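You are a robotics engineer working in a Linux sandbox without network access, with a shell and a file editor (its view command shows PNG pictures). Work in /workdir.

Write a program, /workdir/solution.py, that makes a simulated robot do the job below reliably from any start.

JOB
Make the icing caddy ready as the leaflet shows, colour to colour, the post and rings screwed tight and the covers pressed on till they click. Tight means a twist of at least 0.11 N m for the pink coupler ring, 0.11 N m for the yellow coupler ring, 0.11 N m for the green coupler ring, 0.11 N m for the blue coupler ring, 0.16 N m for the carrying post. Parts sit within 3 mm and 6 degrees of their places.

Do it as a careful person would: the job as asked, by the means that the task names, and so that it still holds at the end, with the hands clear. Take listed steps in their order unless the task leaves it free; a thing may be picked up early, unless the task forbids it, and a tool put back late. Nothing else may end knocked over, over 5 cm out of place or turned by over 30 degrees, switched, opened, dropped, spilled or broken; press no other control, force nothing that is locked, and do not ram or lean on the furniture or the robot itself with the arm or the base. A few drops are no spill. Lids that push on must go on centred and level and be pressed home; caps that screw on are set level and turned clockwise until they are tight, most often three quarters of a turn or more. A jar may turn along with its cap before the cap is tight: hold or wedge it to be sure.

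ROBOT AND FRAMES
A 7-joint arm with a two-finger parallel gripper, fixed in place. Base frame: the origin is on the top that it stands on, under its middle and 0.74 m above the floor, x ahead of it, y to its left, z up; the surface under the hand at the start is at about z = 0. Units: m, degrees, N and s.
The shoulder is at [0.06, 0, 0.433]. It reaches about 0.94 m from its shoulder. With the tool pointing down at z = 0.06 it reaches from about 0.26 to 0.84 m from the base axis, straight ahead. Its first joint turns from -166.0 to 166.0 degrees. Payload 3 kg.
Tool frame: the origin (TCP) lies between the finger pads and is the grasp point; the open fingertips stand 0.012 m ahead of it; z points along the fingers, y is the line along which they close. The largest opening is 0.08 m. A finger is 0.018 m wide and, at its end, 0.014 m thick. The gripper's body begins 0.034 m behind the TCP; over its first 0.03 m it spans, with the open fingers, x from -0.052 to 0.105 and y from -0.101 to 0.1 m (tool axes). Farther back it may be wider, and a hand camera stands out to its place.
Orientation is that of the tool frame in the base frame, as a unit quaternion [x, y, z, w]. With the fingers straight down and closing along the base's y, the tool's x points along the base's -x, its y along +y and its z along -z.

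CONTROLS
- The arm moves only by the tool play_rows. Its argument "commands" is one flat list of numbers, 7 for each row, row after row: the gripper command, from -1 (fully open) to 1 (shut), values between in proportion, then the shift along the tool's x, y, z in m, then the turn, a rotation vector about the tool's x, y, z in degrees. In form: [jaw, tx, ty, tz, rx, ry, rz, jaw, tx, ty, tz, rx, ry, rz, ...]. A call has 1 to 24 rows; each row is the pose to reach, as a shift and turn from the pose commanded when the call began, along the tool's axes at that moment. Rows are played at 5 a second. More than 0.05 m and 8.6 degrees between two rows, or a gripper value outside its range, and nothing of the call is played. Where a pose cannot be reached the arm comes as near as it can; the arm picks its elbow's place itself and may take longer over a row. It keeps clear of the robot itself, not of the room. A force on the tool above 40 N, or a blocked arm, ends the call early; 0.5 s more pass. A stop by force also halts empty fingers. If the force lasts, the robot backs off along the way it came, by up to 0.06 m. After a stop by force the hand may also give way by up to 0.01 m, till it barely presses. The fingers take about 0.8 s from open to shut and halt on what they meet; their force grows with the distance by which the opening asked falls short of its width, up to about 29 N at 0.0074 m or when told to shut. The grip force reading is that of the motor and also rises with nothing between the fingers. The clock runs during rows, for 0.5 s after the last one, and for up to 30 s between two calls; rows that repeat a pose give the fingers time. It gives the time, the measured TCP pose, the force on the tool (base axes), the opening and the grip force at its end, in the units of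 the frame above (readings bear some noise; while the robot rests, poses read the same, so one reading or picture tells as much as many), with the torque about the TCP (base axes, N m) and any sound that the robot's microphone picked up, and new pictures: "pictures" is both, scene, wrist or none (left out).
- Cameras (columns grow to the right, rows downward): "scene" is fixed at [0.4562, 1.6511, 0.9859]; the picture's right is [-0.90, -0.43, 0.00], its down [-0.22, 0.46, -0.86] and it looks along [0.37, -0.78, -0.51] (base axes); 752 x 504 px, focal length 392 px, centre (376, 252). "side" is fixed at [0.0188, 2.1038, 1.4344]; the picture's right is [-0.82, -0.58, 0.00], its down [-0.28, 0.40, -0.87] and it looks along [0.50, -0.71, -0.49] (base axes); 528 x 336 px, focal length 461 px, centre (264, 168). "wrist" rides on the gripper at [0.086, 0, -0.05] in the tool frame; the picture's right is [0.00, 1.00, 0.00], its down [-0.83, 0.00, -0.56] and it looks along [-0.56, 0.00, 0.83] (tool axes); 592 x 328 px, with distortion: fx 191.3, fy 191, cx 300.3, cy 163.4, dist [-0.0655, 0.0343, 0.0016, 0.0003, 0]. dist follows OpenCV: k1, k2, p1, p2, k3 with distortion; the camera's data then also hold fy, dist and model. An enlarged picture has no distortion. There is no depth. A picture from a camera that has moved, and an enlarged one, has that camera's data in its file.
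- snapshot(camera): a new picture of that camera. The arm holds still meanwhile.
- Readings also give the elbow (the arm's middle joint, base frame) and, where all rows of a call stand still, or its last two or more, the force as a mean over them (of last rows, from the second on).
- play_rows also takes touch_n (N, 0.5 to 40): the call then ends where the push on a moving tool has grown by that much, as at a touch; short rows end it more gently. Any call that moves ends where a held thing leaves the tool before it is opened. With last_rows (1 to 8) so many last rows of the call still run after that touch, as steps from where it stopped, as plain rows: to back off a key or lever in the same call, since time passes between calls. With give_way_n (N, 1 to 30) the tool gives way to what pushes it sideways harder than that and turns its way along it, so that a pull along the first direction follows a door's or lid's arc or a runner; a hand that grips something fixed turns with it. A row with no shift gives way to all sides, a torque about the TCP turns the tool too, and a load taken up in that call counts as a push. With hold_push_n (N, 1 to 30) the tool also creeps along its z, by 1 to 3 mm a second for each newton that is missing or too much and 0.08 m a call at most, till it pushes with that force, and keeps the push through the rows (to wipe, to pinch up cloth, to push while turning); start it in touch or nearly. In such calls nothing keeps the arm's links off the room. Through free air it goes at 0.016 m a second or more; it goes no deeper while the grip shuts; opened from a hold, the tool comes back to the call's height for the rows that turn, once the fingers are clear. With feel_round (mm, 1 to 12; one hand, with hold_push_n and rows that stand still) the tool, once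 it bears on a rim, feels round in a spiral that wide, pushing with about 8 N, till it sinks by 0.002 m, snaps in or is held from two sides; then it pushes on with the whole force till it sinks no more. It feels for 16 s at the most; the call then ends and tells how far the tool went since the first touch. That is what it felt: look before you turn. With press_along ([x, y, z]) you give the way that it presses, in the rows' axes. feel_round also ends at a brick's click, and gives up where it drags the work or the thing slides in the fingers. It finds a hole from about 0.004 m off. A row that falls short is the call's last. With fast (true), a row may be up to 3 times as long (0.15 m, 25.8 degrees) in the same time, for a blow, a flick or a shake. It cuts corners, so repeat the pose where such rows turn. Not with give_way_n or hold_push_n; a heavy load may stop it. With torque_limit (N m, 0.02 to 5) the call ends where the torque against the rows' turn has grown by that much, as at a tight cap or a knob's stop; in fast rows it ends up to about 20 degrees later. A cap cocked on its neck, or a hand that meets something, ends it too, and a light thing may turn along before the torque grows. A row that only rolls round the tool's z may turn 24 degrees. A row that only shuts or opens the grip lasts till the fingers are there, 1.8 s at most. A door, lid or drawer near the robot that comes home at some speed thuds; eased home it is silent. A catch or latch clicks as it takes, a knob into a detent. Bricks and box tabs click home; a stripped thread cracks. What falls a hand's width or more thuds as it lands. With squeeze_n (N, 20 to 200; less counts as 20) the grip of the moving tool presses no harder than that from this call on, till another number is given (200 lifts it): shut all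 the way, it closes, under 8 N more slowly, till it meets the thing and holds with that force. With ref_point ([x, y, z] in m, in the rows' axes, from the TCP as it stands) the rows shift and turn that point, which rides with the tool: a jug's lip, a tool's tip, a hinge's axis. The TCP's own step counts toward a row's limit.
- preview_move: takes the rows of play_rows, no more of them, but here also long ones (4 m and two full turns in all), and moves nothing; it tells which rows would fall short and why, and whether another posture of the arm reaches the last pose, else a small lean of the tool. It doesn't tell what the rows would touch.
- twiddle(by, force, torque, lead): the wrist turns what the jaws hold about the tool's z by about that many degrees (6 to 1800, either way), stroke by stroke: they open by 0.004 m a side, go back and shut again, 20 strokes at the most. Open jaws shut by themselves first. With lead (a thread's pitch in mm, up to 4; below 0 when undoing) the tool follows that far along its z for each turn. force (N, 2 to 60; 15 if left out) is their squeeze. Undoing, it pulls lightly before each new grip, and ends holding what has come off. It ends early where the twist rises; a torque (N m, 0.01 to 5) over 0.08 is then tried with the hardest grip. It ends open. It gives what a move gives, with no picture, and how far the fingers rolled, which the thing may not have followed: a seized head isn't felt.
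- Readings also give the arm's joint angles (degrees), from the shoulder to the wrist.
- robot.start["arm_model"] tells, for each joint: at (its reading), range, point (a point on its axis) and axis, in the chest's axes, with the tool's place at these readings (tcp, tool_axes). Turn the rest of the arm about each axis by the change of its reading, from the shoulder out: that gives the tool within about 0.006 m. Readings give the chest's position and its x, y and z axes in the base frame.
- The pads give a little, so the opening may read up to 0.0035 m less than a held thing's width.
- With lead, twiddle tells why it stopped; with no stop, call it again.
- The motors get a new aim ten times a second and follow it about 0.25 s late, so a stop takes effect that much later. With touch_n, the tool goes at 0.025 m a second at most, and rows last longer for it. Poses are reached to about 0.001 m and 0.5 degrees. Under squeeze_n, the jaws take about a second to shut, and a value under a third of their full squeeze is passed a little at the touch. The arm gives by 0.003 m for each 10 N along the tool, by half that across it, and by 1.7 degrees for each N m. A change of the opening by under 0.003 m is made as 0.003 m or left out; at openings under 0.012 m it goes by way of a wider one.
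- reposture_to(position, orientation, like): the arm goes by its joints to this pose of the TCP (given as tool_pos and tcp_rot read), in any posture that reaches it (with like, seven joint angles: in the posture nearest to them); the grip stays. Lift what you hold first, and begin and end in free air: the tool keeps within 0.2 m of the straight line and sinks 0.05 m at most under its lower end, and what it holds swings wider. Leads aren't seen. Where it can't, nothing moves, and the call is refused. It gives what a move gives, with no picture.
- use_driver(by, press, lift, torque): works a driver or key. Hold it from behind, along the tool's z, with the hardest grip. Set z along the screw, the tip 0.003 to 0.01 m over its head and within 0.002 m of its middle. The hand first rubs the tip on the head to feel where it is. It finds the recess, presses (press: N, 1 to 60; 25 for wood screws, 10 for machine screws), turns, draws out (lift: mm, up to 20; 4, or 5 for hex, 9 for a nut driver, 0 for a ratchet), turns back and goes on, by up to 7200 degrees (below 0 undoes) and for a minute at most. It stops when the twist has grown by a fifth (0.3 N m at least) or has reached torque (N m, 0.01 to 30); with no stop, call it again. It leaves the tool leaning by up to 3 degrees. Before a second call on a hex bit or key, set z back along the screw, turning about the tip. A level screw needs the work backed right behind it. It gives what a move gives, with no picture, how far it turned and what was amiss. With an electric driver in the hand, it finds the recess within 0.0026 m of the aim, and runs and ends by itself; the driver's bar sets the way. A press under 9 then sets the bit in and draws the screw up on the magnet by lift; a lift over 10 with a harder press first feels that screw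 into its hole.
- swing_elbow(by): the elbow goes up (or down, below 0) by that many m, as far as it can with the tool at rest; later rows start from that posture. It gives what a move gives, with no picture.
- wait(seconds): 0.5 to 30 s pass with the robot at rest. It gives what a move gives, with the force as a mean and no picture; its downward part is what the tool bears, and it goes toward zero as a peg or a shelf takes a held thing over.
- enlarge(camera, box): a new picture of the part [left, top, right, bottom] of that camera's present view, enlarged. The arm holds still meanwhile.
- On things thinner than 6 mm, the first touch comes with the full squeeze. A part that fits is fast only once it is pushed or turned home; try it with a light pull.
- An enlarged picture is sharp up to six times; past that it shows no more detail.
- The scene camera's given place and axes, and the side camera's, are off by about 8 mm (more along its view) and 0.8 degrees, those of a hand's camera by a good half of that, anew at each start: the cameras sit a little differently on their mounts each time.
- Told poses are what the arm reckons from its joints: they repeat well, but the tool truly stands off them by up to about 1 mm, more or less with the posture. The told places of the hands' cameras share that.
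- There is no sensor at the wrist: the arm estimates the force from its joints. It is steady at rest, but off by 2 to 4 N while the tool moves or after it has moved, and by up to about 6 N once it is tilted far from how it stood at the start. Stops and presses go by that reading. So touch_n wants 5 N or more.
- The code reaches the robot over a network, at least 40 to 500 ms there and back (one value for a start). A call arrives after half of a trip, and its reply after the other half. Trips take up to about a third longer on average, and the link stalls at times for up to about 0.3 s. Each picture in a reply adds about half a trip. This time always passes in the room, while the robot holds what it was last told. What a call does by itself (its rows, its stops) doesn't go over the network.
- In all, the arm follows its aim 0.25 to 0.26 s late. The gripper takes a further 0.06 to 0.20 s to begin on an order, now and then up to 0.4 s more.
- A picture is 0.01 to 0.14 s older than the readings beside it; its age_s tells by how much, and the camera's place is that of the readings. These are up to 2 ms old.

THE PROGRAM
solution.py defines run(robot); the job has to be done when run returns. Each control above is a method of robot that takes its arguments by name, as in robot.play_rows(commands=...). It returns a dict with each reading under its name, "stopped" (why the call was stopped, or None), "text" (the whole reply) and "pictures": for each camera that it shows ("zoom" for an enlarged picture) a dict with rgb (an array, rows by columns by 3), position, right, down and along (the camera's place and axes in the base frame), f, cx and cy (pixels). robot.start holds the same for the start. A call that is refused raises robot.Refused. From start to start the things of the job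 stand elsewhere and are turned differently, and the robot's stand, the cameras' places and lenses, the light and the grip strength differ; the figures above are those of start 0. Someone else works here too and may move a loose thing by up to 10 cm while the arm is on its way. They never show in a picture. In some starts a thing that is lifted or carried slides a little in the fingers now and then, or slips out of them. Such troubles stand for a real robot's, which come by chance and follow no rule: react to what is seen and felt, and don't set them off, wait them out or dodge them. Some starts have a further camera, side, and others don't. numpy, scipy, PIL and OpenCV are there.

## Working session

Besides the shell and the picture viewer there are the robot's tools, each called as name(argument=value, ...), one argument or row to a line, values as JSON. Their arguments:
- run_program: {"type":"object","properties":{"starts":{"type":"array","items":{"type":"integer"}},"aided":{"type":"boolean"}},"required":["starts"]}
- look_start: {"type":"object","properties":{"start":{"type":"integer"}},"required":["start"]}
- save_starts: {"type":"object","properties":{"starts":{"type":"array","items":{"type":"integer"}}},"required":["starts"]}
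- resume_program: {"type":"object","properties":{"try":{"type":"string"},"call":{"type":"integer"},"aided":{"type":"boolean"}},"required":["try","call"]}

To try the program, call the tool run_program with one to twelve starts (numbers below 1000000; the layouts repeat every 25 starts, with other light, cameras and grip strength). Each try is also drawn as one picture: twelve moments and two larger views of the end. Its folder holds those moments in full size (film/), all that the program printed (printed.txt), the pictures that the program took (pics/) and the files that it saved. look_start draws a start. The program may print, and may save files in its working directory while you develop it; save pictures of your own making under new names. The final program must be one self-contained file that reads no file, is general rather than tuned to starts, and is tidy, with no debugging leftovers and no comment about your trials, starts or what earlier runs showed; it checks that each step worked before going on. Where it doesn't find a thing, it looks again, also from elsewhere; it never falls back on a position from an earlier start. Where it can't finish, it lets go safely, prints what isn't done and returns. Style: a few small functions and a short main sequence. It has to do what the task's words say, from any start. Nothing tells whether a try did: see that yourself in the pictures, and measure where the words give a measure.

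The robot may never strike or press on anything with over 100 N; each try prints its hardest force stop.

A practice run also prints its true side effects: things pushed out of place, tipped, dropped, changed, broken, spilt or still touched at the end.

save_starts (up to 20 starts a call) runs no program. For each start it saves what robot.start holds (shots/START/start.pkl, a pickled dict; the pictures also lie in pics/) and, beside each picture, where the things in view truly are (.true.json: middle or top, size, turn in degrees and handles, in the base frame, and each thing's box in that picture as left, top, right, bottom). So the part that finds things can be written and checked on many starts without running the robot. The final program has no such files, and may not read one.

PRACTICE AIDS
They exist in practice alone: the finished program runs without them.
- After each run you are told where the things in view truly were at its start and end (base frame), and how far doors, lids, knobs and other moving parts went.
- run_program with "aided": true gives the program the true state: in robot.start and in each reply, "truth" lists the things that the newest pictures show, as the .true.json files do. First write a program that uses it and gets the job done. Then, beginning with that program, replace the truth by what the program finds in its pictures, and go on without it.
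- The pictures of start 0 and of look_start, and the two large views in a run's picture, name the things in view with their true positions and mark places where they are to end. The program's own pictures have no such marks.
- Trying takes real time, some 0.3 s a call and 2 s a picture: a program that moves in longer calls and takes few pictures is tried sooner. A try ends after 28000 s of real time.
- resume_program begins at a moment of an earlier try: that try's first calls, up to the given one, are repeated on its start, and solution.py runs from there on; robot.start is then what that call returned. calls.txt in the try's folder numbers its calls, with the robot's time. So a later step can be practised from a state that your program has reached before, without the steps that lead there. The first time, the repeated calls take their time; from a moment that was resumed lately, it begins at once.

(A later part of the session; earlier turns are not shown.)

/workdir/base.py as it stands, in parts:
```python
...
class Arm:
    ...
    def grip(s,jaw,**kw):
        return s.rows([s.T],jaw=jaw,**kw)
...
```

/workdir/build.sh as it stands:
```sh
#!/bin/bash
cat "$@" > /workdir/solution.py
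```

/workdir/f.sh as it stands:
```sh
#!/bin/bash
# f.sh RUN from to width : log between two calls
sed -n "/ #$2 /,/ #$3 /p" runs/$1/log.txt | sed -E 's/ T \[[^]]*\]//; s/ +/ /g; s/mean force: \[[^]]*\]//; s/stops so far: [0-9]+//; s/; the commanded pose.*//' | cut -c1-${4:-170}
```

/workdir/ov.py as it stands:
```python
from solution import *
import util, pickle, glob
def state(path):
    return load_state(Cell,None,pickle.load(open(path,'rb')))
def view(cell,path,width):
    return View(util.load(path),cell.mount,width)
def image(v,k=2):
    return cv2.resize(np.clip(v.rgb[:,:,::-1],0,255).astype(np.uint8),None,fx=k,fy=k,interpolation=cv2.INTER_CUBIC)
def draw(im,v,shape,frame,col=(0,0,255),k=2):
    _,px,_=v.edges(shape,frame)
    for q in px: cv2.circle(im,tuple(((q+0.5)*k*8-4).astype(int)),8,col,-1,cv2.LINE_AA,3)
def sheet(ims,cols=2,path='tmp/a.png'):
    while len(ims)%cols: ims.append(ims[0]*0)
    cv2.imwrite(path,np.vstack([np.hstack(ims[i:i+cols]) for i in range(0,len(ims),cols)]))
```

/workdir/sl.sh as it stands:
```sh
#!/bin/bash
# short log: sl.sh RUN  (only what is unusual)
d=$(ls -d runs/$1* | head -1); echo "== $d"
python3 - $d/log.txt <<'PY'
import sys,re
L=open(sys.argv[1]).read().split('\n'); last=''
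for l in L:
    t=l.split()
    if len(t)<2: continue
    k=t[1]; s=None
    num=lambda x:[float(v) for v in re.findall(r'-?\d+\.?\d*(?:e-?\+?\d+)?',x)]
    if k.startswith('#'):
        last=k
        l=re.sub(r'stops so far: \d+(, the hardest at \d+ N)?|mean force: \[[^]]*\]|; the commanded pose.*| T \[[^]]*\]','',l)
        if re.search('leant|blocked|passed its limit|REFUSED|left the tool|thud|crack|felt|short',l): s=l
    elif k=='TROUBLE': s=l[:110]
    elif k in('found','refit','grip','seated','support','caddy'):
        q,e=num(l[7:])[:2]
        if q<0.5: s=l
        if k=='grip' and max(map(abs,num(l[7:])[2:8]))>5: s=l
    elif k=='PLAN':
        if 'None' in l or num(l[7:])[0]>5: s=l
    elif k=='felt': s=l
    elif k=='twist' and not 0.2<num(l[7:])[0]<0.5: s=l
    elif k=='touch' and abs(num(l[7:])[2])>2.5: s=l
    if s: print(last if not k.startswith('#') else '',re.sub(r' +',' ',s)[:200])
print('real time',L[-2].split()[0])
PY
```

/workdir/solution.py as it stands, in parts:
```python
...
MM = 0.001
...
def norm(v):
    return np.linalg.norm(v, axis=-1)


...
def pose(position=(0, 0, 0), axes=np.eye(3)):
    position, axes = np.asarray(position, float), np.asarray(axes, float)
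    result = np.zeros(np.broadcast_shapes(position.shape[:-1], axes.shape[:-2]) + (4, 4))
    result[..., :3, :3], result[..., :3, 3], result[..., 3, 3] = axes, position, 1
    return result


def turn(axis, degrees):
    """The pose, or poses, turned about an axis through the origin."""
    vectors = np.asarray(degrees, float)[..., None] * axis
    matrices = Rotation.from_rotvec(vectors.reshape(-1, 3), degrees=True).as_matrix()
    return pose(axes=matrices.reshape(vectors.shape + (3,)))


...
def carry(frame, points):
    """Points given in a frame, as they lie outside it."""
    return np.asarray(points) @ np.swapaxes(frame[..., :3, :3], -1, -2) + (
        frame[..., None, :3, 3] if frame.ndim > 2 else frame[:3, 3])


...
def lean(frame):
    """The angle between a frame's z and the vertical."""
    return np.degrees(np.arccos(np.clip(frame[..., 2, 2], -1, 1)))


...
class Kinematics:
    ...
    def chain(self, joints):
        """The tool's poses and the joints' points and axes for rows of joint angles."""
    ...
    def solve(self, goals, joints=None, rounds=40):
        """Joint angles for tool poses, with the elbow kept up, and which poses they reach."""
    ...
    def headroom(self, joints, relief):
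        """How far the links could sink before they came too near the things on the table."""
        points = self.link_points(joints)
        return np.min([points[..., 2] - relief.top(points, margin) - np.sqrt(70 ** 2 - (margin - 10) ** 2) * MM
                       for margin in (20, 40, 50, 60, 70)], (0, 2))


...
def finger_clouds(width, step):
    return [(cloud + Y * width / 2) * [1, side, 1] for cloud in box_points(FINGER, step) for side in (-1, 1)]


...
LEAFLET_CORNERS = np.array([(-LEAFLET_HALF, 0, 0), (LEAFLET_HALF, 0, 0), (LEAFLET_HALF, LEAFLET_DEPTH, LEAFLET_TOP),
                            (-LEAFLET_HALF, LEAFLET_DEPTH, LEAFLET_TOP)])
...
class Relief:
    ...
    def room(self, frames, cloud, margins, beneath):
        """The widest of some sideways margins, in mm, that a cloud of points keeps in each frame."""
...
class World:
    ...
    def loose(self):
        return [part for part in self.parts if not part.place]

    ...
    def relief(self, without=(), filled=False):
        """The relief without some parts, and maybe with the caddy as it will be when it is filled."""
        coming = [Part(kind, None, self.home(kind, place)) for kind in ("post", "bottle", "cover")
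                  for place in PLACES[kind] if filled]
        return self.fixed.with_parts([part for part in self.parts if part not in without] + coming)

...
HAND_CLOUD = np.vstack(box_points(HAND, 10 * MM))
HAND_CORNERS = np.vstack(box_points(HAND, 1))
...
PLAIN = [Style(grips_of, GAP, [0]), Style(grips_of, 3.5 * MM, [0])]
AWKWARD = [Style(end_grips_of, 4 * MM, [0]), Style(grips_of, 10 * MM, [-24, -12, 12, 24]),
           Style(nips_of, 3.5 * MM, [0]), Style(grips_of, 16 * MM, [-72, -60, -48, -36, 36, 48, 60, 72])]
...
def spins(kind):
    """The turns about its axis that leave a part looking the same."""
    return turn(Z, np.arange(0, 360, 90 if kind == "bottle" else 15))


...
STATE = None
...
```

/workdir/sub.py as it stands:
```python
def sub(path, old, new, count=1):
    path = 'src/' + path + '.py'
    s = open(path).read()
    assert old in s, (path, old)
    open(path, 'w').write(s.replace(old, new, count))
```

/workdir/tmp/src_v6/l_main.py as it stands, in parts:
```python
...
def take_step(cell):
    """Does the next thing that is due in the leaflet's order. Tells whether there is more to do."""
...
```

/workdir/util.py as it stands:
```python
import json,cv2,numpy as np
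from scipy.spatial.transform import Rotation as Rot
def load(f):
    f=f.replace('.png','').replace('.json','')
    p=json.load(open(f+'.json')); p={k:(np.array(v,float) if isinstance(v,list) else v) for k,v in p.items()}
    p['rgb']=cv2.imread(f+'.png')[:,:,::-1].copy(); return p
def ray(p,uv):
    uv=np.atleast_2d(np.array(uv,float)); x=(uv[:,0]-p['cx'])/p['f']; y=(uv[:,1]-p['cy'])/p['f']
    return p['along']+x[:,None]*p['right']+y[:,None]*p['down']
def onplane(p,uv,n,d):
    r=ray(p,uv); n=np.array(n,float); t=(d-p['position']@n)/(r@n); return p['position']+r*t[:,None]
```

```bash
cd /workdir && grep "#147 " runs/027_start13/log.txt | cut -c200-600; sed -n '368,420p' runs/027_start15/log.txt | sed -E 's/ T \[[^]]*\]//; s/ +/ /g; s/mean force: \[[^]]*\]//; s/stops so far: [0-9]+//; s/; the commanded pose.*//' | grep -v " pic\|STATE" | cut -c1-190 | head -36
```

```text
ops so far: 1, the hardest at 40 N | stopped in row 2: the force on the tool passed its limit at 40 N (the readings are from after the stop); the commanded pose is now the measured one
 836 seated tip 0.739 36.6 [-0.72 0.23 -0.1 ] 0.637
 836 options green ring green 0.006 [np.float64(1.9)]
 836 PLAN green ring green 1.93 0 0.035 0.047 [0.48 0.16 0.02] 0.000744
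 840 #243 play 20r j-0.18 [ 68.3 94. -65.5] [ 7.8 12.2 74.6] -> t635.1 [470.6 252.9 218.5] F [-0.8, 0.9, -0.2] w47.4 q [ 47 14 -16 135 15 39 -71] 
 842 #244 repo {} -> t636.7 [469.8 251.9 218.6] F [-0.1, 0.0, -0.6] w47.4 q [ 34 13 -3 136 10 39 -67] 
 845 #245 play 16r j-0.18 [ 96.5 -20.7 72.1] [ 8.6 -4.7 70.7] -> t640.7 [477.7 157.7 141.5] F [-0.3, 1.9, 0.3] w47.4 q [ 37 21 -13 145 19 15 -12] 
 847 #246 play 4r j-0.18 [-0.2 -1.3 51.5] [ 0.4 -0.1 -0.1] -> t642.4 [478.5 156.9 90.2] F [-1.8, 1.0, 0.2] w47.4 q [ 32 30 -7 142 23 8 -15] 
 847 refit green ring 0.803 46.4 [ 0. -0.44 -0. ] [0. 0. 3.21]
 849 #248 play 3r j-0.18 [ 0.5 -0.3 25.2] [-0.2 0.1 0.1] -> t644.5 [478.4 156.4 65. ] F [-1.2, 1.6, 1.7] w47.4 q [ 29 35 -4 140 24 6 -16] 
 851 #249 play 3r j-0.18 [ 0.3 0.2 30. ] [-0.2 0.1 0.1] {'touch_n': 9} -> t646.9 [478.2 156.3 35.2] F [-0.6, 0.8, 1.4] w47.4 q [ 26 40 -1 138 24 3 -18] 
 852 #250 play 2r j1.00 [ 0. -0. 0.] [-0. 0. 0.] -> t648.5 [478.2 156.3 35.1] F [0.1, 0.3, 1.2] w0.0 q [ 26 40 -1 138 24 3 -17] 
 852 TROUBLE the fingers did not get the green ring
 854 #251 play 7r j0.70 [ 0. 0.3 -50. ] [-0. 0. 0.] -> t650.9 [477.7 156.8 84.5] F [-0.8, 0.5, 0.3] w12.0 q [ 30 31 -5 142 23 8 -16] 
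 858 #252 play 19r j0.70 [-117.9 125.9 -283.2] [ 5.3 21.6 -25.5] -> t655.7 [550.7 311.8 369.1] F [0.7, 0.6, -2.1] w12.0 q [ 44 23 -12 94 0 85 -13] 
 859 checked caddy 0.882 78.1 [ 0.09 0.49 -0. ] [-0. -0. 0.1]
 863 #254 play 19r j0.70 [ 199.6 -120.5 95.7] [-33.6 -0.4 83.3] -> t661.4 [478. 71.4 354.5] F [0.1, -0.6, -1.0] w12.0 q [ 29 -8 -25 138 14 65 42] 
 866 #256 play 7r j0.70 [ 28.3 129.4 10.6] [ 0.1 0.2 -0. ] -> t664.4 [548.4 183.5 355.3] F [1.9, 0.0, -0.7] w12.0 q [ 33 7 -19 121 23 66 47] 
 868 #258 play 6r j0.70 [-74.3 -69.5 -30.1] [0.1 0.2 0.1] -> t667.1 [555.6 77.7 355.3] F [-1.2, 2.2, 1.4] w12.0 q [ 26 6 -24 122 20 70 38] 
 870 found green ring 0.829 139 [0.51 0.15 0.02] 0.00114 0
 870 found green ring 0.15 -81.9 [0.54 0.16 0.02] 0.000344 0
 870 options green ring green 0.006 [np.float64(3.3)]
 870 PLAN green ring green 3.35 7.5 0.035 0.047 [0.51 0.15 0.02] 0.00114
 874 #260 play 19r j-0.18 [ 0.4 21. 229.3] [ 11.2 -23.7 -87.5] -> t673.5 [509.3 153.8 144.3] F [0.8, 1.2, 1.1] w47.0 q [ 19 22 2 144 17 7 -38] 
 876 #261 play 4r j-0.18 [ 7.7 0.4 56.8] [-0.1 -0. -0.3] -> t675.2 [508.4 154. 86.2] F [-1.0, 0.5, 1.6] w47.0 q [ 15 33 6 141 18 0 -40] 
 876 refit green ring 0.781 43.8 [-0.87 -0.34 -0.01] [-0. -0. -2.4]
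 877 #263 play 3r j-0.18 [ 3.7 0. 24. ] [-0.1 0.1 0.3] -> t677.2 [507.7 153.7 61.8] F [0.6, 1.1, 2.0] w47.0 q [ 15 37 6 139 18 -3 -40] 
 879 #264 play 3r j-0.18 [ 3.6 -0.3 29.6] [-0. -0.1 -0.2] {'touch_n': 9} -> t679.6 [508.1 153.8 31.8] F [-1.3, 1.0, 2.9] w47.0 q [ 14 43 7 136 17 -6 -41] 
 881 #265 play 2r j1.00 [ 0. -0. 0.] [ 0. 0. -0.] -> t681.0 [508.1 153.8 31.9] F [-1.3, 1.0, 3.0] w34.2 q [ 14 43 7 136 17 -6 -41] 
 889 #266 play 21r j1.00 [ -94.4 146. -151.5] [ 7.5 -0.1 57.4] -> t686.1 [465. 311.3 195. ] F [0.7, -0.1, 1.4] w34.2 q [ 60 19 -20 138 2 20 55] 
 890 #267 play 3r j1.00 [ 2.3 -0. 9.7] [ 0.5 -0.1 0. ] -> t687.6 [463.4 311.2 185.4] F [-0.5, 0.7, 2.4] w34.2 q [ 60 20 -20 138 2 19 56] 
 891 grip green ring 0.87 34.3 [ 0.48 0.04 -0.51] [ 0.03 -0.14 0. ]
 891 support tip 0.728 34.4 [-0.17 -0.54 -0.03]
 894 #269 play 3r j1.00 [ 1.2 -0.1 10.9] [-0.1 0. 0. ] -> t689.6 [464.1 310.3 174.6] F [1.1, 0.4, 2.1] w34.2 q [ 60 22 -20 138 2 18 55] 
 902 #270 play 24r j1.00 [ 7.5 0.8 51.6] [-0.2 0.2 0. ] {'touch_n': 7} -> t694.4 [463.4 311.6 127.7] F [-1.1, 0.3, 2.8] w34.1 q [ 56 29 -16 136 5 12 54] stopped in row 20: the force on the t
 902 touch [-0.2 0.59 0.23] [-1.1, 0.3, 2.8]
 906 #271 play 7r j-0.18 [ -6.5 -0.1 -49.6] [ 0. -0. 0.] -> t696.8 [462.9 311.4 177.7] F [0.3, 1.0, -2.0] w47.0 q [ 60 21 -20 138 2 18 55] 
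```

```bash
cd /workdir; ./build.sh src/[a-z]_*.py dev.py; python3 t4.py runs/027_start14/state_0969.pkl
```

```text
runs/027_start14/state_0969.pkl []
  pink cover    r0.38 lean  90 -> None   cost  8.8 tilt   37 w 31/35 pick lean 53 put lean 53/ 90 1.8s [-1. 61. -1. 68.]
  all placed in 3 moves
```

run_program(
  starts=[14,16,17,18],
)

```text
start 14: the program ran to its end; ended at 1578 s after 617 calls; force stops 0; side effects: none; picture: runs/028_start14/film.png
truly, at the start (base frame, m): pink icing bottle middle [0.615, 0.059, 0.065], turned -160.0 degrees; yellow icing bottle middle [0.853, 0.093, 0.065], turned -156.0 degrees; star piping tip middle [0.761, 0.055, 0.032], turned 96.0 degrees; green icing bottle middle [0.736, 0.228, 0.065], turned -105.0 degrees; star piping tip middle [0.43, 0.481, 0.032], turned -2.0 degrees; blue icing bottle middle [0.622, -0.069, 0.065], turned 106.0 degrees; star piping tip middle [0.487, 0.353, 0.032], turned -9.0 degrees; pink coupler ring middle [0.272, 0.322, 0.023], turned -139.0 degrees; pink tip cover middle [0.088, 0.367, 0.015], turned 46.0 degrees; yellow coupler ring middle [0.255, 0.579, 0.023], turned -160.0 degrees; yellow tip cover middle [0.197, 0.493, 0.028], turned -163.0 degrees; green coupler ring middle [0.231, 0.399, 0.023], turned -170.0 degrees; green tip cover middle [0.397, 0.205, 0.028], turned 30.0 degrees; blue coupler ring middle [0.359, 0.522, 0.023], turned -79.0 degrees; blue tip cover middle [0.515, 0.402, 0.028], turned 143.0 degrees; carrying post middle [0.737, -0.2, 0.015], turned 124.0 degrees
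truly, at the end (base frame, m): pink icing bottle middle [0.57, 0.138, 0.075], turned -45.0 degrees; yellow icing bottle middle [0.514, 0.193, 0.075], turned -45.0 degrees; green icing bottle middle [0.432, 0.275, 0.075], turned 45.0 degrees; blue icing bottle middle [0.374, 0.332, 0.075], turned -137.0 degrees; pink coupler ring middle [0.57, 0.138, 0.113], turned 137.0 degrees; pink tip cover middle [0.57, 0.138, 0.139], turned 86.0 degrees; yellow coupler ring middle [0.514, 0.193, 0.113], turned -40.0 degrees; yellow tip cover middle [0.514, 0.193, 0.139], turned -1.0 degrees; green coupler ring middle [0.432, 0.275, 0.113], turned -114.0 degrees; green tip cover middle [0.432, 0.275, 0.139], turned 45.0 degrees; blue coupler ring middle [0.374, 0.332, 0.113], turned 38.0 degrees; blue tip cover middle [0.374, 0.332, 0.139], turned 18.0 degrees; carrying post middle [0.472, 0.234, 0.11], turned 61.0 degrees; icing caddy middle [0.476, 0.239, 0.038], turned 135.0 degrees; icing caddy leaflet middle [0.202, 0.175, 0.133], turned 131.0 degrees; icing work board middle [0.495, 0.262, 0.013], turned 135.0 degrees
Trouble: the pink cover is no longer where it was
Trouble: things lie otherwise than was planned for
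Trouble: the yellow ring is no longer where it was
The caddy is ready.

start 16: the program ran to its end; ended at 620 s after 216 calls; force stops 0; side effects: none; picture: runs/028_start16/film.png
truly, at the start (base frame, m): pink icing bottle middle [0.503, -0.647, 0.065], turned 60.0 degrees; star piping tip middle [0.686, -0.382, 0.008], turned -35.0 degrees; yellow icing bottle middle [0.379, -0.613, 0.065], turned 179.0 degrees; star piping tip middle [0.361, -0.388, 0.032], turned -81.0 degrees; green icing bottle middle [0.57, -0.517, 0.065], turned 143.0 degrees; star piping tip middle [0.455, -0.095, 0.032], turned -141.0 degrees; blue icing bottle middle [0.402, -0.711, 0.065], turned 20.0 degrees; star piping tip middle [0.619, -0.016, 0.032], turned -23.0 degrees; pink coupler ring middle [0.533, -0.371, 0.023], turned 79.0 degrees; pink tip cover middle [0.501, 0.028, 0.028], turned -117.0 degrees; yellow coupler ring middle [0.567, -0.11, 0.023], turned -20.0 degrees; yellow tip cover middle [0.369, -0.287, 0.028], turned -130.0 degrees; green coupler ring middle [0.6, -0.25, 0.023], turned -77.0 degrees; green tip cover middle [0.412, 0.051, 0.028], turned -94.0 degrees; blue coupler ring middle [0.628, -0.122, 0.023], turned 13.0 degrees; blue tip cover middle [0.529, -0.041, 0.028], turned -155.0 degrees
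truly, at the end (base frame, m): pink icing bottle middle [0.5, 0.194, 0.051], turned 91.0 degrees; star piping tip middle [0.686, -0.382, 0.008], turned -35.0 degrees; yellow icing bottle middle [0.546, -0.211, 0.065], turned -30.0 degrees; star piping tip middle [0.588, 0.076, 0.032], turned 67.0 degrees; green icing bottle middle [0.57, -0.517, 0.065], turned 143.0 degrees; star piping tip middle [0.455, -0.095, 0.032], turned -142.0 degrees; blue icing bottle middle [0.386, 0.193, 0.051], turned -30.0 degrees; star piping tip middle [0.619, -0.016, 0.032], turned -23.0 degrees; pink coupler ring middle [0.533, -0.371, 0.023], turned 79.0 degrees; pink tip cover middle [0.498, 0.022, 0.028], turned -120.0 degrees; yellow coupler ring middle [0.567, -0.11, 0.023], turned -20.0 degrees; yellow tip cover middle [0.613, 0.201, 0.014], turned 90.0 degrees; green coupler ring middle [0.6, -0.25, 0.023], turned -77.0 degrees; green tip cover middle [0.412, 0.045, 0.028], turned -86.0 degrees; blue coupler ring middle [0.628, -0.122, 0.023], turned 13.0 degrees; blue tip cover middle [0.523, -0.044, 0.028], turned -150.0 degrees
Trouble: no post was found that the hand can take
Trouble: no post was found that the hand can take
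Trouble: no post was found that the hand can take
Trouble: things lie otherwise than was planned for
Trouble: no post was found that the hand can take
Not done: post (middle), bottle (pink), bottle (yellow), bottle (green), bottle (blue), tip (pink), tip (yellow), tip (green), tip (blue), ring (pink), ring (yellow), ring (green), ring (blue), cover (pink), cover (yellow), cover (green), cover (blue)

start 17: the program ran to its end; ended at 1350 s after 539 calls; force stops 0; side effects: none; picture: runs/028_start17/film.png
truly, at the start (base frame, m): pink icing bottle middle [0.532, -0.172, 0.065], turned 148.0 degrees; star piping tip middle [0.679, 0.178, 0.032], turned 13.0 degrees; yellow icing bottle middle [0.607, -0.281, 0.065], turned 4.0 degrees; star piping tip middle [0.653, -0.224, 0.032], turned 106.0 degrees; green icing bottle middle [0.451, -0.175, 0.065], turned 133.0 degrees; star piping tip middle [0.632, 0.217, 0.032], turned 71.0 degrees; blue icing bottle middle [0.508, -0.305, 0.065], turned -83.0 degrees; star piping tip middle [0.427, 0.157, 0.032], turned 143.0 degrees; pink coupler ring middle [0.674, 0.389, 0.023], turned 67.0 degrees; pink tip cover middle [0.643, -0.04, 0.028], turned -40.0 degrees; yellow coupler ring middle [0.466, 0.341, 0.023], turned -24.0 degrees; yellow tip cover middle [0.661, 0.446, 0.028], turned -134.0 degrees; green coupler ring middle [0.399, 0.06, 0.023], turned -169.0 degrees; green tip cover middle [0.496, 0.415, 0.028], turned 163.0 degrees; blue coupler ring middle [0.55, 0.344, 0.023], turned 124.0 degrees; blue tip cover middle [0.45, 0.403, 0.028], turned -49.0 degrees
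truly, at the end (base frame, m): pink icing bottle middle [0.499, -0.054, 0.075], turned -2.0 degrees; star piping tip middle [0.499, 0.026, 0.134], turned 167.0 degrees; yellow icing bottle middle [0.499, 0.026, 0.075], turned 178.0 degrees; green icing bottle middle [0.499, 0.143, 0.075], turned 0.0 degrees; star piping tip middle [0.499, -0.054, 0.134], turned 168.0 degrees; blue icing bottle middle [0.499, 0.222, 0.075], turned -2.0 degrees; pink coupler ring middle [0.499, -0.054, 0.113], turned -41.0 degrees; pink tip cover middle [0.499, -0.054, 0.139], turned -74.0 degrees; yellow coupler ring middle [0.499, 0.026, 0.113], turned -148.0 degrees; yellow tip cover middle [0.499, 0.026, 0.139], turned -45.0 degrees; green coupler ring middle [0.499, 0.143, 0.113], turned 133.0 degrees; green tip cover middle [0.499, 0.143, 0.139], turned -3.0 degrees; blue coupler ring middle [0.499, 0.222, 0.113], turned -150.0 degrees; blue tip cover middle [0.499, 0.222, 0.139], turned -18.0 degrees; carrying post middle [0.499, 0.084, 0.11], turned -122.0 degrees; icing caddy middle [0.505, 0.084, 0.038], turned 90.0 degrees
The caddy is ready.

start 18: the program ran to its end; ended at 1660 s after 746 calls; force stops 0; side effects: none; picture: runs/028_start18/film.png
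truly, at the start (base frame, m): pink icing bottle middle [0.611, 0.463, 0.065], turned 23.0 degrees; star piping tip middle [0.493, 0.534, 0.032], turned 14.0 degrees; yellow icing bottle middle [0.433, 0.694, 0.065], turned 81.0 degrees; star piping tip middle [0.255, 0.64, 0.032], turned 115.0 degrees; green icing bottle middle [0.601, 0.691, 0.065], turned -175.0 degrees; star piping tip middle [0.311, 0.758, 0.008], turned -7.0 degrees; blue icing bottle middle [0.53, 0.454, 0.065], turned 50.0 degrees; star piping tip middle [-0.032, 0.39, 0.008], turned -16.0 degrees; pink coupler ring middle [0.135, 0.636, 0.023], turned -92.0 degrees; pink tip cover middle [0.034, 0.727, 0.028], turned -80.0 degrees; yellow coupler ring middle [-0.1, 0.553, 0.023], turned 64.0 degrees; yellow tip cover middle [-0.18, 0.608, 0.028], turned 18.0 degrees; green coupler ring middle [0.168, 0.475, 0.023], turned 86.0 degrees; green tip cover middle [-0.077, 0.722, 0.028], turned -97.0 degrees; blue coupler ring middle [0.102, 0.463, 0.023], turned -110.0 degrees; blue tip cover middle [0.234, 0.446, 0.028], turned 14.0 degrees
truly, at the end (base frame, m): pink icing bottle middle [0.352, 0.549, 0.075], turned 180.0 degrees; yellow icing bottle middle [0.273, 0.549, 0.075], turned -91.0 degrees; green icing bottle middle [0.157, 0.55, 0.075], turned 90.0 degrees; blue icing bottle middle [0.077, 0.55, 0.075], turned 180.0 degrees; pink coupler ring middle [0.352, 0.549, 0.113], turned 26.0 degrees; pink tip cover middle [0.352, 0.549, 0.139], turned -42.0 degrees; yellow coupler ring middle [0.273, 0.549, 0.113], turned -112.0 degrees; yellow tip cover middle [0.273, 0.549, 0.139], turned 1.0 degrees; green coupler ring middle [0.157, 0.55, 0.113], turned -166.0 degrees; green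 tip cover middle [0.157, 0.55, 0.139], turned 78.0 degrees; blue coupler ring middle [0.077, 0.55, 0.113], turned -157.0 degrees; blue tip cover middle [0.077, 0.55, 0.139], turned 99.0 degrees; carrying post middle [0.215, 0.549, 0.11], turned -33.0 degrees; icing caddy middle [0.215, 0.555, 0.038], turned 180.0 degrees; icing caddy leaflet middle [0.256, 0.284, 0.133], turned 175.0 degrees; icing work board middle [0.215, 0.585, 0.013], turned 180.0 degrees
Trouble: the arm was stopped on its way (stopped in row 8: the held thing left the tool; the commanded pose is now the measured one)
Trouble: the arm was stopped on its way (stopped in row 12: the held thing left the tool; the commanded pose is now the measured one)
Trouble: things lie otherwise than was planned for
Trouble: things lie otherwise than was planned for
The caddy is ready.
```

```bash
cd /workdir; grep "PLAN\|options\|TROUBLE\|found post\|refit post\|STATE" runs/028_start16/log.txt | cut -c1-130 | head -60
```

```text
   143 found post 0.669 79.4 [ 0.48 -0.73  0.02] 94.4 0
   186 STATE 45
   199 options yellow cover None 0.006 [np.float64(17.0), np.float64(8.4), np.float64(22.7)]
   199 PLAN yellow cover None 3.36 90 0.028 0.04 [ 0.37 -0.29  0.03] 90
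   218 STATE 47
   223 options yellow cover None 0.006 [np.float64(7.7), np.float64(22.0)]
   223 PLAN yellow cover None 2.71 -90 0.028 0.04 [ 0.37 -0.29  0.03] 90
   251 STATE 60
   262 TROUBLE no post was found that the hand can take
   262 STATE 60
   337 found post 0.689 88.6 [ 0.48 -0.73  0.02] 94.7 1
   337 found post 0.407 1.02 [ 0.57 -0.94  0.01] 88.3 0
   337 STATE 86
   343 TROUBLE no post was found that the hand can take
   343 STATE 86
   421 found post 0.646 73.5 [ 0.48 -0.73  0.02] 94.2 2
   421 found post 0 0 [0.59 0.31 0.01] 88.3 0
   421 STATE 111
   429 options tip None 0.006 [np.float64(5.6), np.float64(21.4)]
   429 PLAN tip None 1.63 0 0.0202 0.0322 [ 0.36 -0.39  0.03] 0.000508
   490 STATE 127
   497 TROUBLE no post was found that the hand can take
   497 STATE 127
   571 found post 0.625 67.9 [ 0.48 -0.73  0.02] 92.6 3
   571 found post 0 0 [ 0.52 -0.95  0.06] 0 0
   571 STATE 152
   583 options pink bottle None 0.006 [np.float64(5.3), np.float64(21.3)]
   583 PLAN pink bottle None 1.34 0 0.025 0.037 [ 0.5  -0.65  0.06] 0.024
   637 STATE 166
   646 options yellow bottle None 0.006 [np.float64(5.6), np.float64(13.8), np.float64(21.2)]
   646 PLAN yellow bottle None 1.57 0 0.025 0.037 [ 0.38 -0.61  0.06] 0.0401
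   686 STATE 181
   696 options blue bottle None 0.006 [np.float64(6.0), np.float64(14.4), np.float64(21.9)]
   696 PLAN blue bottle None 2.02 7.5 0.025 0.037 [ 0.4  -0.71  0.06] 0.00655
   751 STATE 200
   756 options post middle 0.006 [np.float64(20.8), np.float64(30.3)]
   756 PLAN post None 11.8 -105 0.012 0.024 [ 0.48 -0.73  0.02] 92.6
   771 refit post 0.568 20 [ 1.62 -1.81 -1.73] [ 2.29 -0.34  0.34]
   771 TROUBLE things lie otherwise than was planned for
   771 STATE 206
   787 STATE 215
   794 TROUBLE no post was found that the hand can take
```

View /workdir/runs/028_start16/film.png

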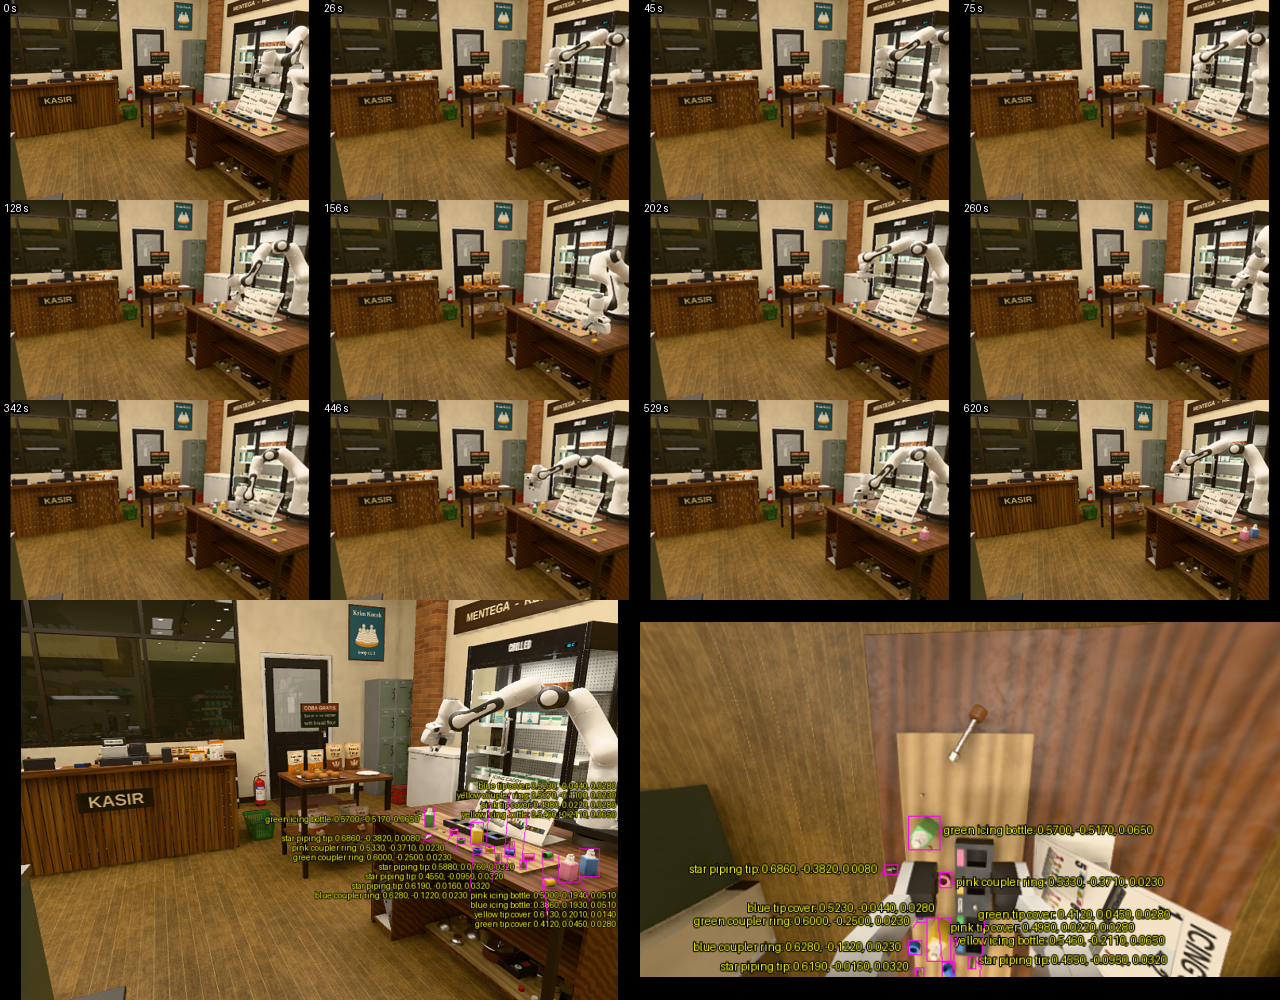

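```bash
cd /workdir && cat > why.py <<'E'
# why.py STATE NAME : what rules out the grips on a part
import sys
from ov import *
import solution
solution.dbg=print
np.set_printoptions(precision=3)
c=state(sys.argv[1]); w=c.world; K=c.arm.kinematics
p=[q for q in w.parts+w.blanks[::-1] if str(q)==sys.argv[2] and not q.place][0]
if p not in w.parts: w.parts.append(p)
print(p.middle, norm(p.middle), p.frame[:3,2], 'leaflet',carry(w.leaflet,LEAFLET_CORNERS).ravel())
for name,rel in (('all',w.relief()),('alone',w.relief([q for q in w.loose() if q is not p]))):
  for st in PLAIN+AWKWARD:
    frames=np.tile(p.frame@spins(p.kind),(len(st.skews),1,1)); skews=np.repeat(st.skews,len(spins(p.kind)))
    for width in {g.width for g in st.grips(p.kind)}:
        G=[g for g in st.grips(p.kind) if g.width==width]
        pads=frames@np.array([g.frame for g in G])[:,None]@pose(Z*6*MM)
        H=(pose(pads[...,:3,3],(turn(Z,skews)@pads)[...,:3,:3])@pose(-Z*6*MM)).reshape(-1,4,4)
        H=H[(180-lean(H)<65)]; H=H[rel.room(H,HAND_CORNERS,(5,),4*MM)>0]; n1=len(H)
        H=H[rel.room(H,np.vstack(finger_clouds(width+2*st.gap,3*MM)),(2,),0.6*MM)>0]; n2=len(H)
        H=H[rel.room(H,HAND_CLOUD,(5,),4*MM)>0]; n3=len(H)
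        if n3:
            J,ok=K.solve(H); hr=K.headroom(J[ok],rel) if ok.any() else [-1]
            miss=norm(K.chain(J)[0][:,:3,3]-H[:,:3,3]).min()
        else: ok,hr,miss=[],[-1],0
        print(name,st.grips.__name__,st.gap,width,'corner',n1,'finger',n2,'body',n3,'reach',sum(ok),'miss %.3f'%miss,'headroom %.3f'%max(hr))
E
python3 why.py runs/028_start16/state_0045.pkl post; python3 why.py runs/028_start16/state_0215.pkl post | grep -v alone
```

```text
[ 0.477 -0.73   0.023] 0.872297434214542 [-0.491 -0.868 -0.077] leaflet [ 0.313 -0.504  0.     0.282 -0.085  0.     0.134 -0.096  0.257  0.165 -0.515  0.257]
all grips_of 0.006 0.032 corner 87 finger 61 body 30 reach 0 miss 0.272 headroom -1.000
all grips_of 0.006 0.012 corner 21 finger 4 body 0 reach 0 miss 0.000 headroom -1.000
all grips_of 0.0035 0.032 corner 87 finger 26 body 14 reach 0 miss 0.273 headroom -1.000
all grips_of 0.0035 0.012 corner 21 finger 5 body 0 reach 0 miss 0.000 headroom -1.000
all grips_of 0.01 0.032 corner 340 finger 193 body 108 reach 0 miss 0.180 headroom -1.000
all grips_of 0.01 0.012 corner 229 finger 70 body 10 reach 0 miss 0.171 headroom -1.000
all nips_of 0.0035 0.032 corner 262 finger 89 body 40 reach 0 miss 0.221 headroom -1.000
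all grips_of 0.016 0.032 corner 611 finger 149 body 113 reach 0 miss 0.181 headroom -1.000
all grips_of 0.016 0.012 corner 574 finger 107 body 32 reach 0 miss 0.170 headroom -1.000
alone grips_of 0.006 0.032 corner 174 finger 147 body 141 reach 0 miss 0.054 headroom -1.000
alone grips_of 0.006 0.012 corner 156 finger 42 body 42 reach 0 miss 0.013 headroom -1.000
alone grips_of 0.0035 0.032 corner 174 finger 62 body 59 reach 0 miss 0.121 headroom -1.000
alone grips_of 0.0035 0.012 corner 156 finger 42 body 42 reach 0 miss 0.013 headroom -1.000
alone grips_of 0.01 0.032 corner 669 finger 449 body 449 reach 0 miss 0.014 headroom -1.000
alone grips_of 0.01 0.012 corner 616 finger 168 body 168 reach 0 miss 0.043 headroom -1.000
alone nips_of 0.0035 0.032 corner 471 finger 161 body 157 reach 0 miss 0.048 headroom -1.000
alone grips_of 0.016 0.032 corner 1311 finger 375 body 375 reach 0 miss 0.011 headroom -1.000
alone grips_of 0.016 0.012 corner 1298 finger 130 body 128 reach 0 miss 0.061 headroom -1.000
[ 0.479 -0.732  0.023] 0.8751528646830159 [-0.485 -0.871 -0.083] leaflet [ 0.313 -0.504  0.     0.282 -0.085  0.     0.134 -0.096  0.257  0.165 -0.515  0.257]
all grips_of 0.006 0.032 corner 176 finger 136 body 131 reach 0 miss 0.059 headroom -1.000
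all grips_of 0.006 0.012 corner 176 finger 46 body 46 reach 0 miss 0.037 headroom -1.000
all grips_of 0.0035 0.032 corner 176 finger 65 body 62 reach 0 miss 0.115 headroom -1.000
all grips_of 0.0035 0.012 corner 176 finger 40 body 40 reach 0 miss 0.113 headroom -1.000
all grips_of 0.01 0.032 corner 671 finger 456 body 455 reach 0 miss 0.037 headroom -1.000
all grips_of 0.01 0.012 corner 662 finger 176 body 176 reach 0 miss 0.082 headroom -1.000
all nips_of 0.0035 0.032 corner 478 finger 175 body 171 reach 0 miss 0.073 headroom -1.000
all grips_of 0.016 0.032 corner 1277 finger 344 body 344 reach 0 miss 0.014 headroom -1.000
all grips_of 0.016 0.012 corner 1326 finger 134 body 132 reach 0 miss 0.063 headroom -1.000
```

```bash
cd /workdir && cat > tmp/ed.py <<'E'
import sys; sys.path.insert(0,'.')
from sub import sub
sub('f_plan','"post": [(101, 121, 32, 0), (40, 75, 12, 3)],','"post": [(101, 121, 32, 0), (40, 75, 12, 3), (0, 17, 26, 4)],')
sub('f_plan','(not -85 < grip.tilt < -35 if grip.width > 0.02 else 67 < abs(grip.tilt) < 113)','(not -85 < grip.tilt < -35 if grip.width > 0.03 else 67 < abs(grip.tilt) < 150)')
sub('h_cell','''plain = found.quality > 0.38 + 0.07 * min(doubts, 3) and (eager or found.evidence > 15)''','''plain = found.quality > 0.38 + 0.07 * min(doubts, 3 if found.evidence < 40 else 1)
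                plain &= eager or found.evidence > 15''')
sub('l_main','''            elif not take_step(cell):
                return
            upset = None
''','''            elif take_step(cell):
                troubles = max(0, troubles - 2)
            else:
                return
            upset = None
''')
E
python3 tmp/ed.py; ./build.sh src/[a-z]_*.py dev.py; python3 t4.py runs/028_start16/state_0045.pkl; cat t10.py; for r in 028_start14 028_start17 028_start18; do ./sl.sh $r; done
```

```text
runs/028_start16/state_0045.pkl []
  yellow cover  r0.47 lean  90 -> None   cost  3.4 tilt   90 w 28/40 pick lean  0 put lean  0/ 90 8.1s [ 0. -2.  0. 19.]
  pink bottle   r0.82 lean   0 -> None   cost  1.3 tilt    0 w 25/37 pick lean  0 put lean  0/  0 15.4s [-0. 58.  0. 11.]
  post          r0.87 lean  94 -> None   cost 10.8 tilt -127 w 34/38 pick lean 35 put lean 35/ 94 4.7s [-2. 31.  1. 48.]
  post          r0.59 lean  88 -> middle cost  8.0 tilt   60 w 32/44 pick lean 32 put lean 60/  0 5.7s [-0. 53.  1. 55.]
  tip           r0.79 lean 107 -> None   cost  4.5 tilt  105 w 20/32 pick lean  2 put lean  2/107 1.2s [-0. 44.  0. 38.]
  tip           r0.74 lean 107 -> None   cost  7.4 tilt   67 w 20/32 pick lean 40 put lean 44/ 24 1.6s [ 1. 60.  2. 39.]
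  all placed in 22 moves
# random drop places: how often is there no plan? t10.py N STATE...
import time,sys,pickle,solution,os
from solution import *
solution.dbg=lambda *a:None
N=int(sys.argv[1]); KINDS=os.environ.get('K','tip,ring,cover').split(',')
for f in sys.argv[2:]:
  cell=load_state(Cell,None,pickle.load(open(f,'rb'))); W=cell.world; rng=np.random.default_rng(1); out=[]; t=time.time()
  for i in range(N):
    kind=KINDS[i%len(KINDS)]; W.parts=[]
    for k in PLACES:
        if k==kind: break
        for pl in PLACES[k]:
            p=Part(k,pl if k not in('post','tip') else None,W.home(k,pl)); p.place=pl; p.done=True; W.parts.append(p)
    tilt={'tip':107,'cover':90,'ring':rng.choice([0,180,90]),'bottle':90}[kind]
    while True:
        xy=[rng.uniform(-.45,.45),rng.uniform(-.23,.15),0] if os.environ.get('WIDE') else [rng.uniform(-.2,.2),rng.uniform(-.11,.12),0]
        fr=W.board@pose(xy)@resting_poses(kind,tilt,15)[rng.integers(24)]
        sk=carry(fr,SHAPES[kind].skin); tops=W.relief().top(sk)
        if np.ptp(tops)<1e-3 and tops.max()<.05: break
    p=Part(kind,None if kind=='tip' else 'pink',grounded(SHAPES[kind],fr,tops.max())); W.parts.append(p)
    pl=choose_move(cell,[(p,'pink')])
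    if not pl or pl.part is not p: out.append(f"{kind}{tilt}@{xy[0]:.2f},{xy[1]:.2f}r{norm(p.middle):.2f}"+('*' if pl else ''))
  print(f,'robot',carry(inverse(W.board),np.zeros(3))[:2].round(2),len(out),'of',N,out,'%.0fs'%(time.time()-t),flush=True)
== runs/028_start14
#40  191 PLAN green cover None 2.31 -97.5 0.028 0.04 [0.4 0.2 0.03] 90
#43  219 PLAN green cover None 2.32 82.5 0.028 0.04 [0.4 0.2 0.03] 90
#56  262 PLAN pink cover None 8.8 37.5 0.031 0.035 [0.09 0.37 0.01] 90
#60  273 refit pink cover 0 -33.2 [ 2.35 3.41 -0. ] [-107.88 -144.09 -0. ]
#60  273 TROUBLE the pink cover is no longer where it was
#89  331 PLAN pink cover None 9.82 -142 0.044 0.048 [0.09 0.37 0.01] 90
#93  347 refit pink cover 0.408 0.642 [ 1.32 -1.16 0. ] [120.65 133.58 0. ]
#93  352 PLAN pink cover None 8.8 37.5 0.031 0.035 [0.09 0.37 0.01] 90
#146  601 twist 0
#151  623 twist 0.12
#271  965 grip tip 0.587 9.72 [ 1.21 -0.94 0.43] [9.12 9.32 0.01]
#271  965 TROUBLE things lie otherwise than was planned for
#382  1363 twist -0.01
#396  1424 twist 0.15
#399  1434 twist 0.08
#402  1445 twist 0.16
#434  1576 twist 0.5
#439  1586 refit yellow ring 0.0147 -43.9 [ -9.23 -12.2 -0. ] [-0. 0. 0.36]
#439  1586 TROUBLE the yellow ring is no longer where it was
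#477  1733 twist -0.01
#490  1806 twist 0.02
#495  1826 twist 0.07
#498  1837 twist 0.03
#503  1857 twist 0.04
#508  1880 twist 0.06
real time 2148
== runs/028_start17
#43  194 PLAN tip None 1.98 0 0.0202 0.0322 [0.43 0.16 0.03] 0.00151
#57  247 PLAN post None 3.11 -97.5 0.032 0.044 [ 0.66 -0.11 0.02] 95
#164  639 touch [ 0.43 1.21 -3.33] [-1.4, -1.6, -0.1]
#261  911 twist -0.19
#325  1213 twist 0.62
#328  1225 twist 0.66
#399  1506 twist 0.54
#425  1563 PLAN blue cover None 2.28 -97.5 0.028 0.04 [0.45 0.4 0.03] 90
#427  1570 PLAN blue cover None 2.28 -97.5 0.028 0.04 [0.45 0.4 0.03] 90
#494  1747 PLAN yellow cover None 2.28 -97.5 0.028 0.04 [0.66 0.45 0.03] 90
#497  1757 PLAN yellow cover None 2.29 -97.5 0.028 0.04 [0.66 0.45 0.03] 90
real time 1852
== runs/028_start18
#41  195 PLAN green ring None 1.05 0 0.035 0.047 [0.17 0.47 0.02] 0.000841
#53  236 PLAN tip None 13 -105 0.0202 0.0322 [-0.03 0.39 0.01] 107
#64  266 PLAN post None 4 75 0.032 0.044 [0.54 0.61 0.03] 88.3
  321 #87 play 21r j1.00 [ 18.2 77.1 -77.9] [ 3.7 14.5 -87.8] -> t208.2 [-127.6 501. 70.5] F [0.2, 0.3, 0.6] w0.0 q [102 42 1 119 75 40 10] stopped in row 8: the held thing left the tool
#87  321 TROUBLE the arm was stopped on its way (stopped in row 8: the held thing left the tool; the commanded p
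#96  345 found post 0.476 29 [-0.18 0.48 0.03] 82.9 0
#96  345 found post 0 0 [0.05 0.51 0.11] 0 0
#130  526 twist 0.65
#159  608 touch [-0.29 -0.24 -3.22] [1.8, 2.0, 4.3]
#175  649 PLAN green bottle green 5.41 -37.5 0.025 0.037 [0.6 0.69 0.06] 0.00125
#191  685 PLAN tip None 5.97 -120 0.0202 0.0322 [0.31 0.76 0.01] 107
#207  721 PLAN tip None 3.9 -112 0.0202 0.0322 [-0.03 0.5 0.02] 107
#220  748 PLAN tip None 3.91 -112 0.0202 0.0322 [-0.03 0.5 0.02] 107
#231  768 PLAN tip None 3.91 -112 0.0202 0.0322 [-0.03 0.5 0.02] 107
#242  788 PLAN tip None 7.35 67.5 0.0202 0.0322 [0.57 0.49 0.02] 107
#306  934 PLAN tip None 3.54 -112 0.0202 0.0322 [-0.03 0.5 0.02] 107
#320  968 PLAN tip None 8.41 67.5 0.0202 0.0322 [0.51 0.52 0.02] 107
#345  1030 touch [-0.01 1.05 6.4 ] [1.6, -0.1, 1.3]
#347  1037 felt again [-0.21 -0.05 -0.3 ]
#383  1156 twist -0.01
#456  1420 twist -0.02
#471  1502 twist 0.95
#474  1511 twist 0.87
  1527 #483 play 22r j1.00 [ 89.6 -362.4 -182.6] [ 0. -0.1 73.6] -> t1099.7 [ 52.1 582.7 192. ] F [-0.6, 0.9, 1.5] w0.0 q [ 93 27 -2 120 1 33 17] heard: thud | stopped in row 12: the held thing left th
#483  1527 TROUBLE the arm was stopped on its way (stopped in row 12: the held thing left the tool; the commanded 
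#492  1541 found yellow ring 0.397 -1.18 [0.03 0.57 0.06] 90 0
#516  1616 twist 0.02
#533  1707 twist 0.57
#536  1718 twist 0.55
#538  1721 PLAN blue cover None 3.07 -90 0.028 0.04 [0.23 0.45 0.03] 90
#543  1733 PLAN blue cover None 3.07 90 0.028 0.04 [0.24 0.44 0.03] 90
#558  1766 PLAN pink cover None 2.29 82.5 0.028 0.04 [0.03 0.73 0.03] 90
#561  1777 PLAN pink cover None 2.29 -97.5 0.028 0.04 [0.03 0.73 0.03] 90
#570  1794 grip pink cover 0.502 3.67 [-0.14 -0.13 3.47] [ 0.05 21.51 0.05]
#570  1794 TROUBLE things lie otherwise than was planned for
#582  1827 PLAN pink cover None 2.33 -97.5 0.028 0.04 [0.03 0.73 0.03] 90
#641  1971 PLAN green cover green 5.96 45 0.028 0.04 [-0.08 0.72 0.03] 90
#644  1980 PLAN green cover green 7.25 52.5 0.028 0.04 [-0.08 0.72 0.03] 90
#655  2007 grip green cover 0.771 30.1 [ 0.17 -0.69 -0.88] [-6.45 -1.73 0.01]
#655  2008 TROUBLE things lie otherwise than was planned for
#668  2043 PLAN green cover None 2.28 82.5 0.028 0.04 [-0.08 0.72 0.03] 90
#680  2070 PLAN green cover green 7.91 45 0.028 0.04 [-0.06 0.69 0.03] 90
#702  2120 PLAN yellow cover None 2.32 82.5 0.028 0.04 [-0.17 0.61 0.03] 90
#704  2128 PLAN yellow cover None 2.32 82.5 0.028 0.04 [-0.17 0.61 0.03] 90
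real time 2206
```

```bash
cd /workdir && ./f.sh 028_start14 56 61 150; ./f.sh 028_start14 93 112 150 | grep -v "play\|repo"
```

```text
 255 #56 play 7r j0.00 [ 7. -0.1 -49.5] [ 0. -0. 0.] -> t161.4 [ 54.3 540.8 65.1] F [-0.5, 1.3, -1.2] w39.8 q [ 93 41 -1 122 28 19 65] 
 255 STATE 56
 262 options pink cover None 0.0035 [np.float64(28.8)]
 262 PLAN pink cover None 8.8 37.5 0.031 0.035 [0.09 0.37 0.01] 90
 270 #57 play 24r j0.00 [ -94.9 -182.6 -116.8] [-22.2 11.8 -99. ] -> t173.2 [164.7 358.9 168.5] F [1.4, -0.8, 0.9] w39.8 q [ 47 12 19 151 47 35 -77] 
 271 #58 play 1r j0.00 [ 0.6 -0.1 0.6] [0.1 0.1 0.1] -> t174.2 [165. 357.9 167.1] F [1.7, -0.7, 1.2] w39.8 q [ 47 12 19 151 47 35 -77] 
 272 #59 play 3r j0.00 [ 2.6 -8.9 17. ] [0.1 0.1 0. ] -> t175.7 [164.1 358. 147.7] F [1.2, -1.4, 2.9] w39.8 q [ 47 16 19 150 48 32 -78] 
 272 #60 pic
 273 refit pink cover 0 -33.2 [ 2.35 3.41 -0. ] [-107.88 -144.09 -0. ]
 273 TROUBLE the pink cover is no longer where it was
 273 STATE 60
 275 #61 play 7r j0.01 [ -7.7 23.6 -43.4] [-0. 0. -0.] -> t178.9 [163.9 357.9 197.9] F [0.7, -2.1, 0.4] w39.8 q [ 47 6 19 153 44 40 -73] 
 347 #93 pic
 347 refit pink cover 0.408 0.642 [ 1.32 -1.16 0. ] [120.65 133.58 0. ]
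 347 STATE 93
 352 options pink cover None 0.0035 [np.float64(28.8)]
 352 PLAN pink cover None 8.8 37.5 0.031 0.035 [0.09 0.37 0.01] 90
 365 #97 pic
 365 refit pink cover 0.583 12.8 [-2.24 2.67 0. ] [-0. -0. 1.58]
 394 #110 pic
 396 #112 pic
```

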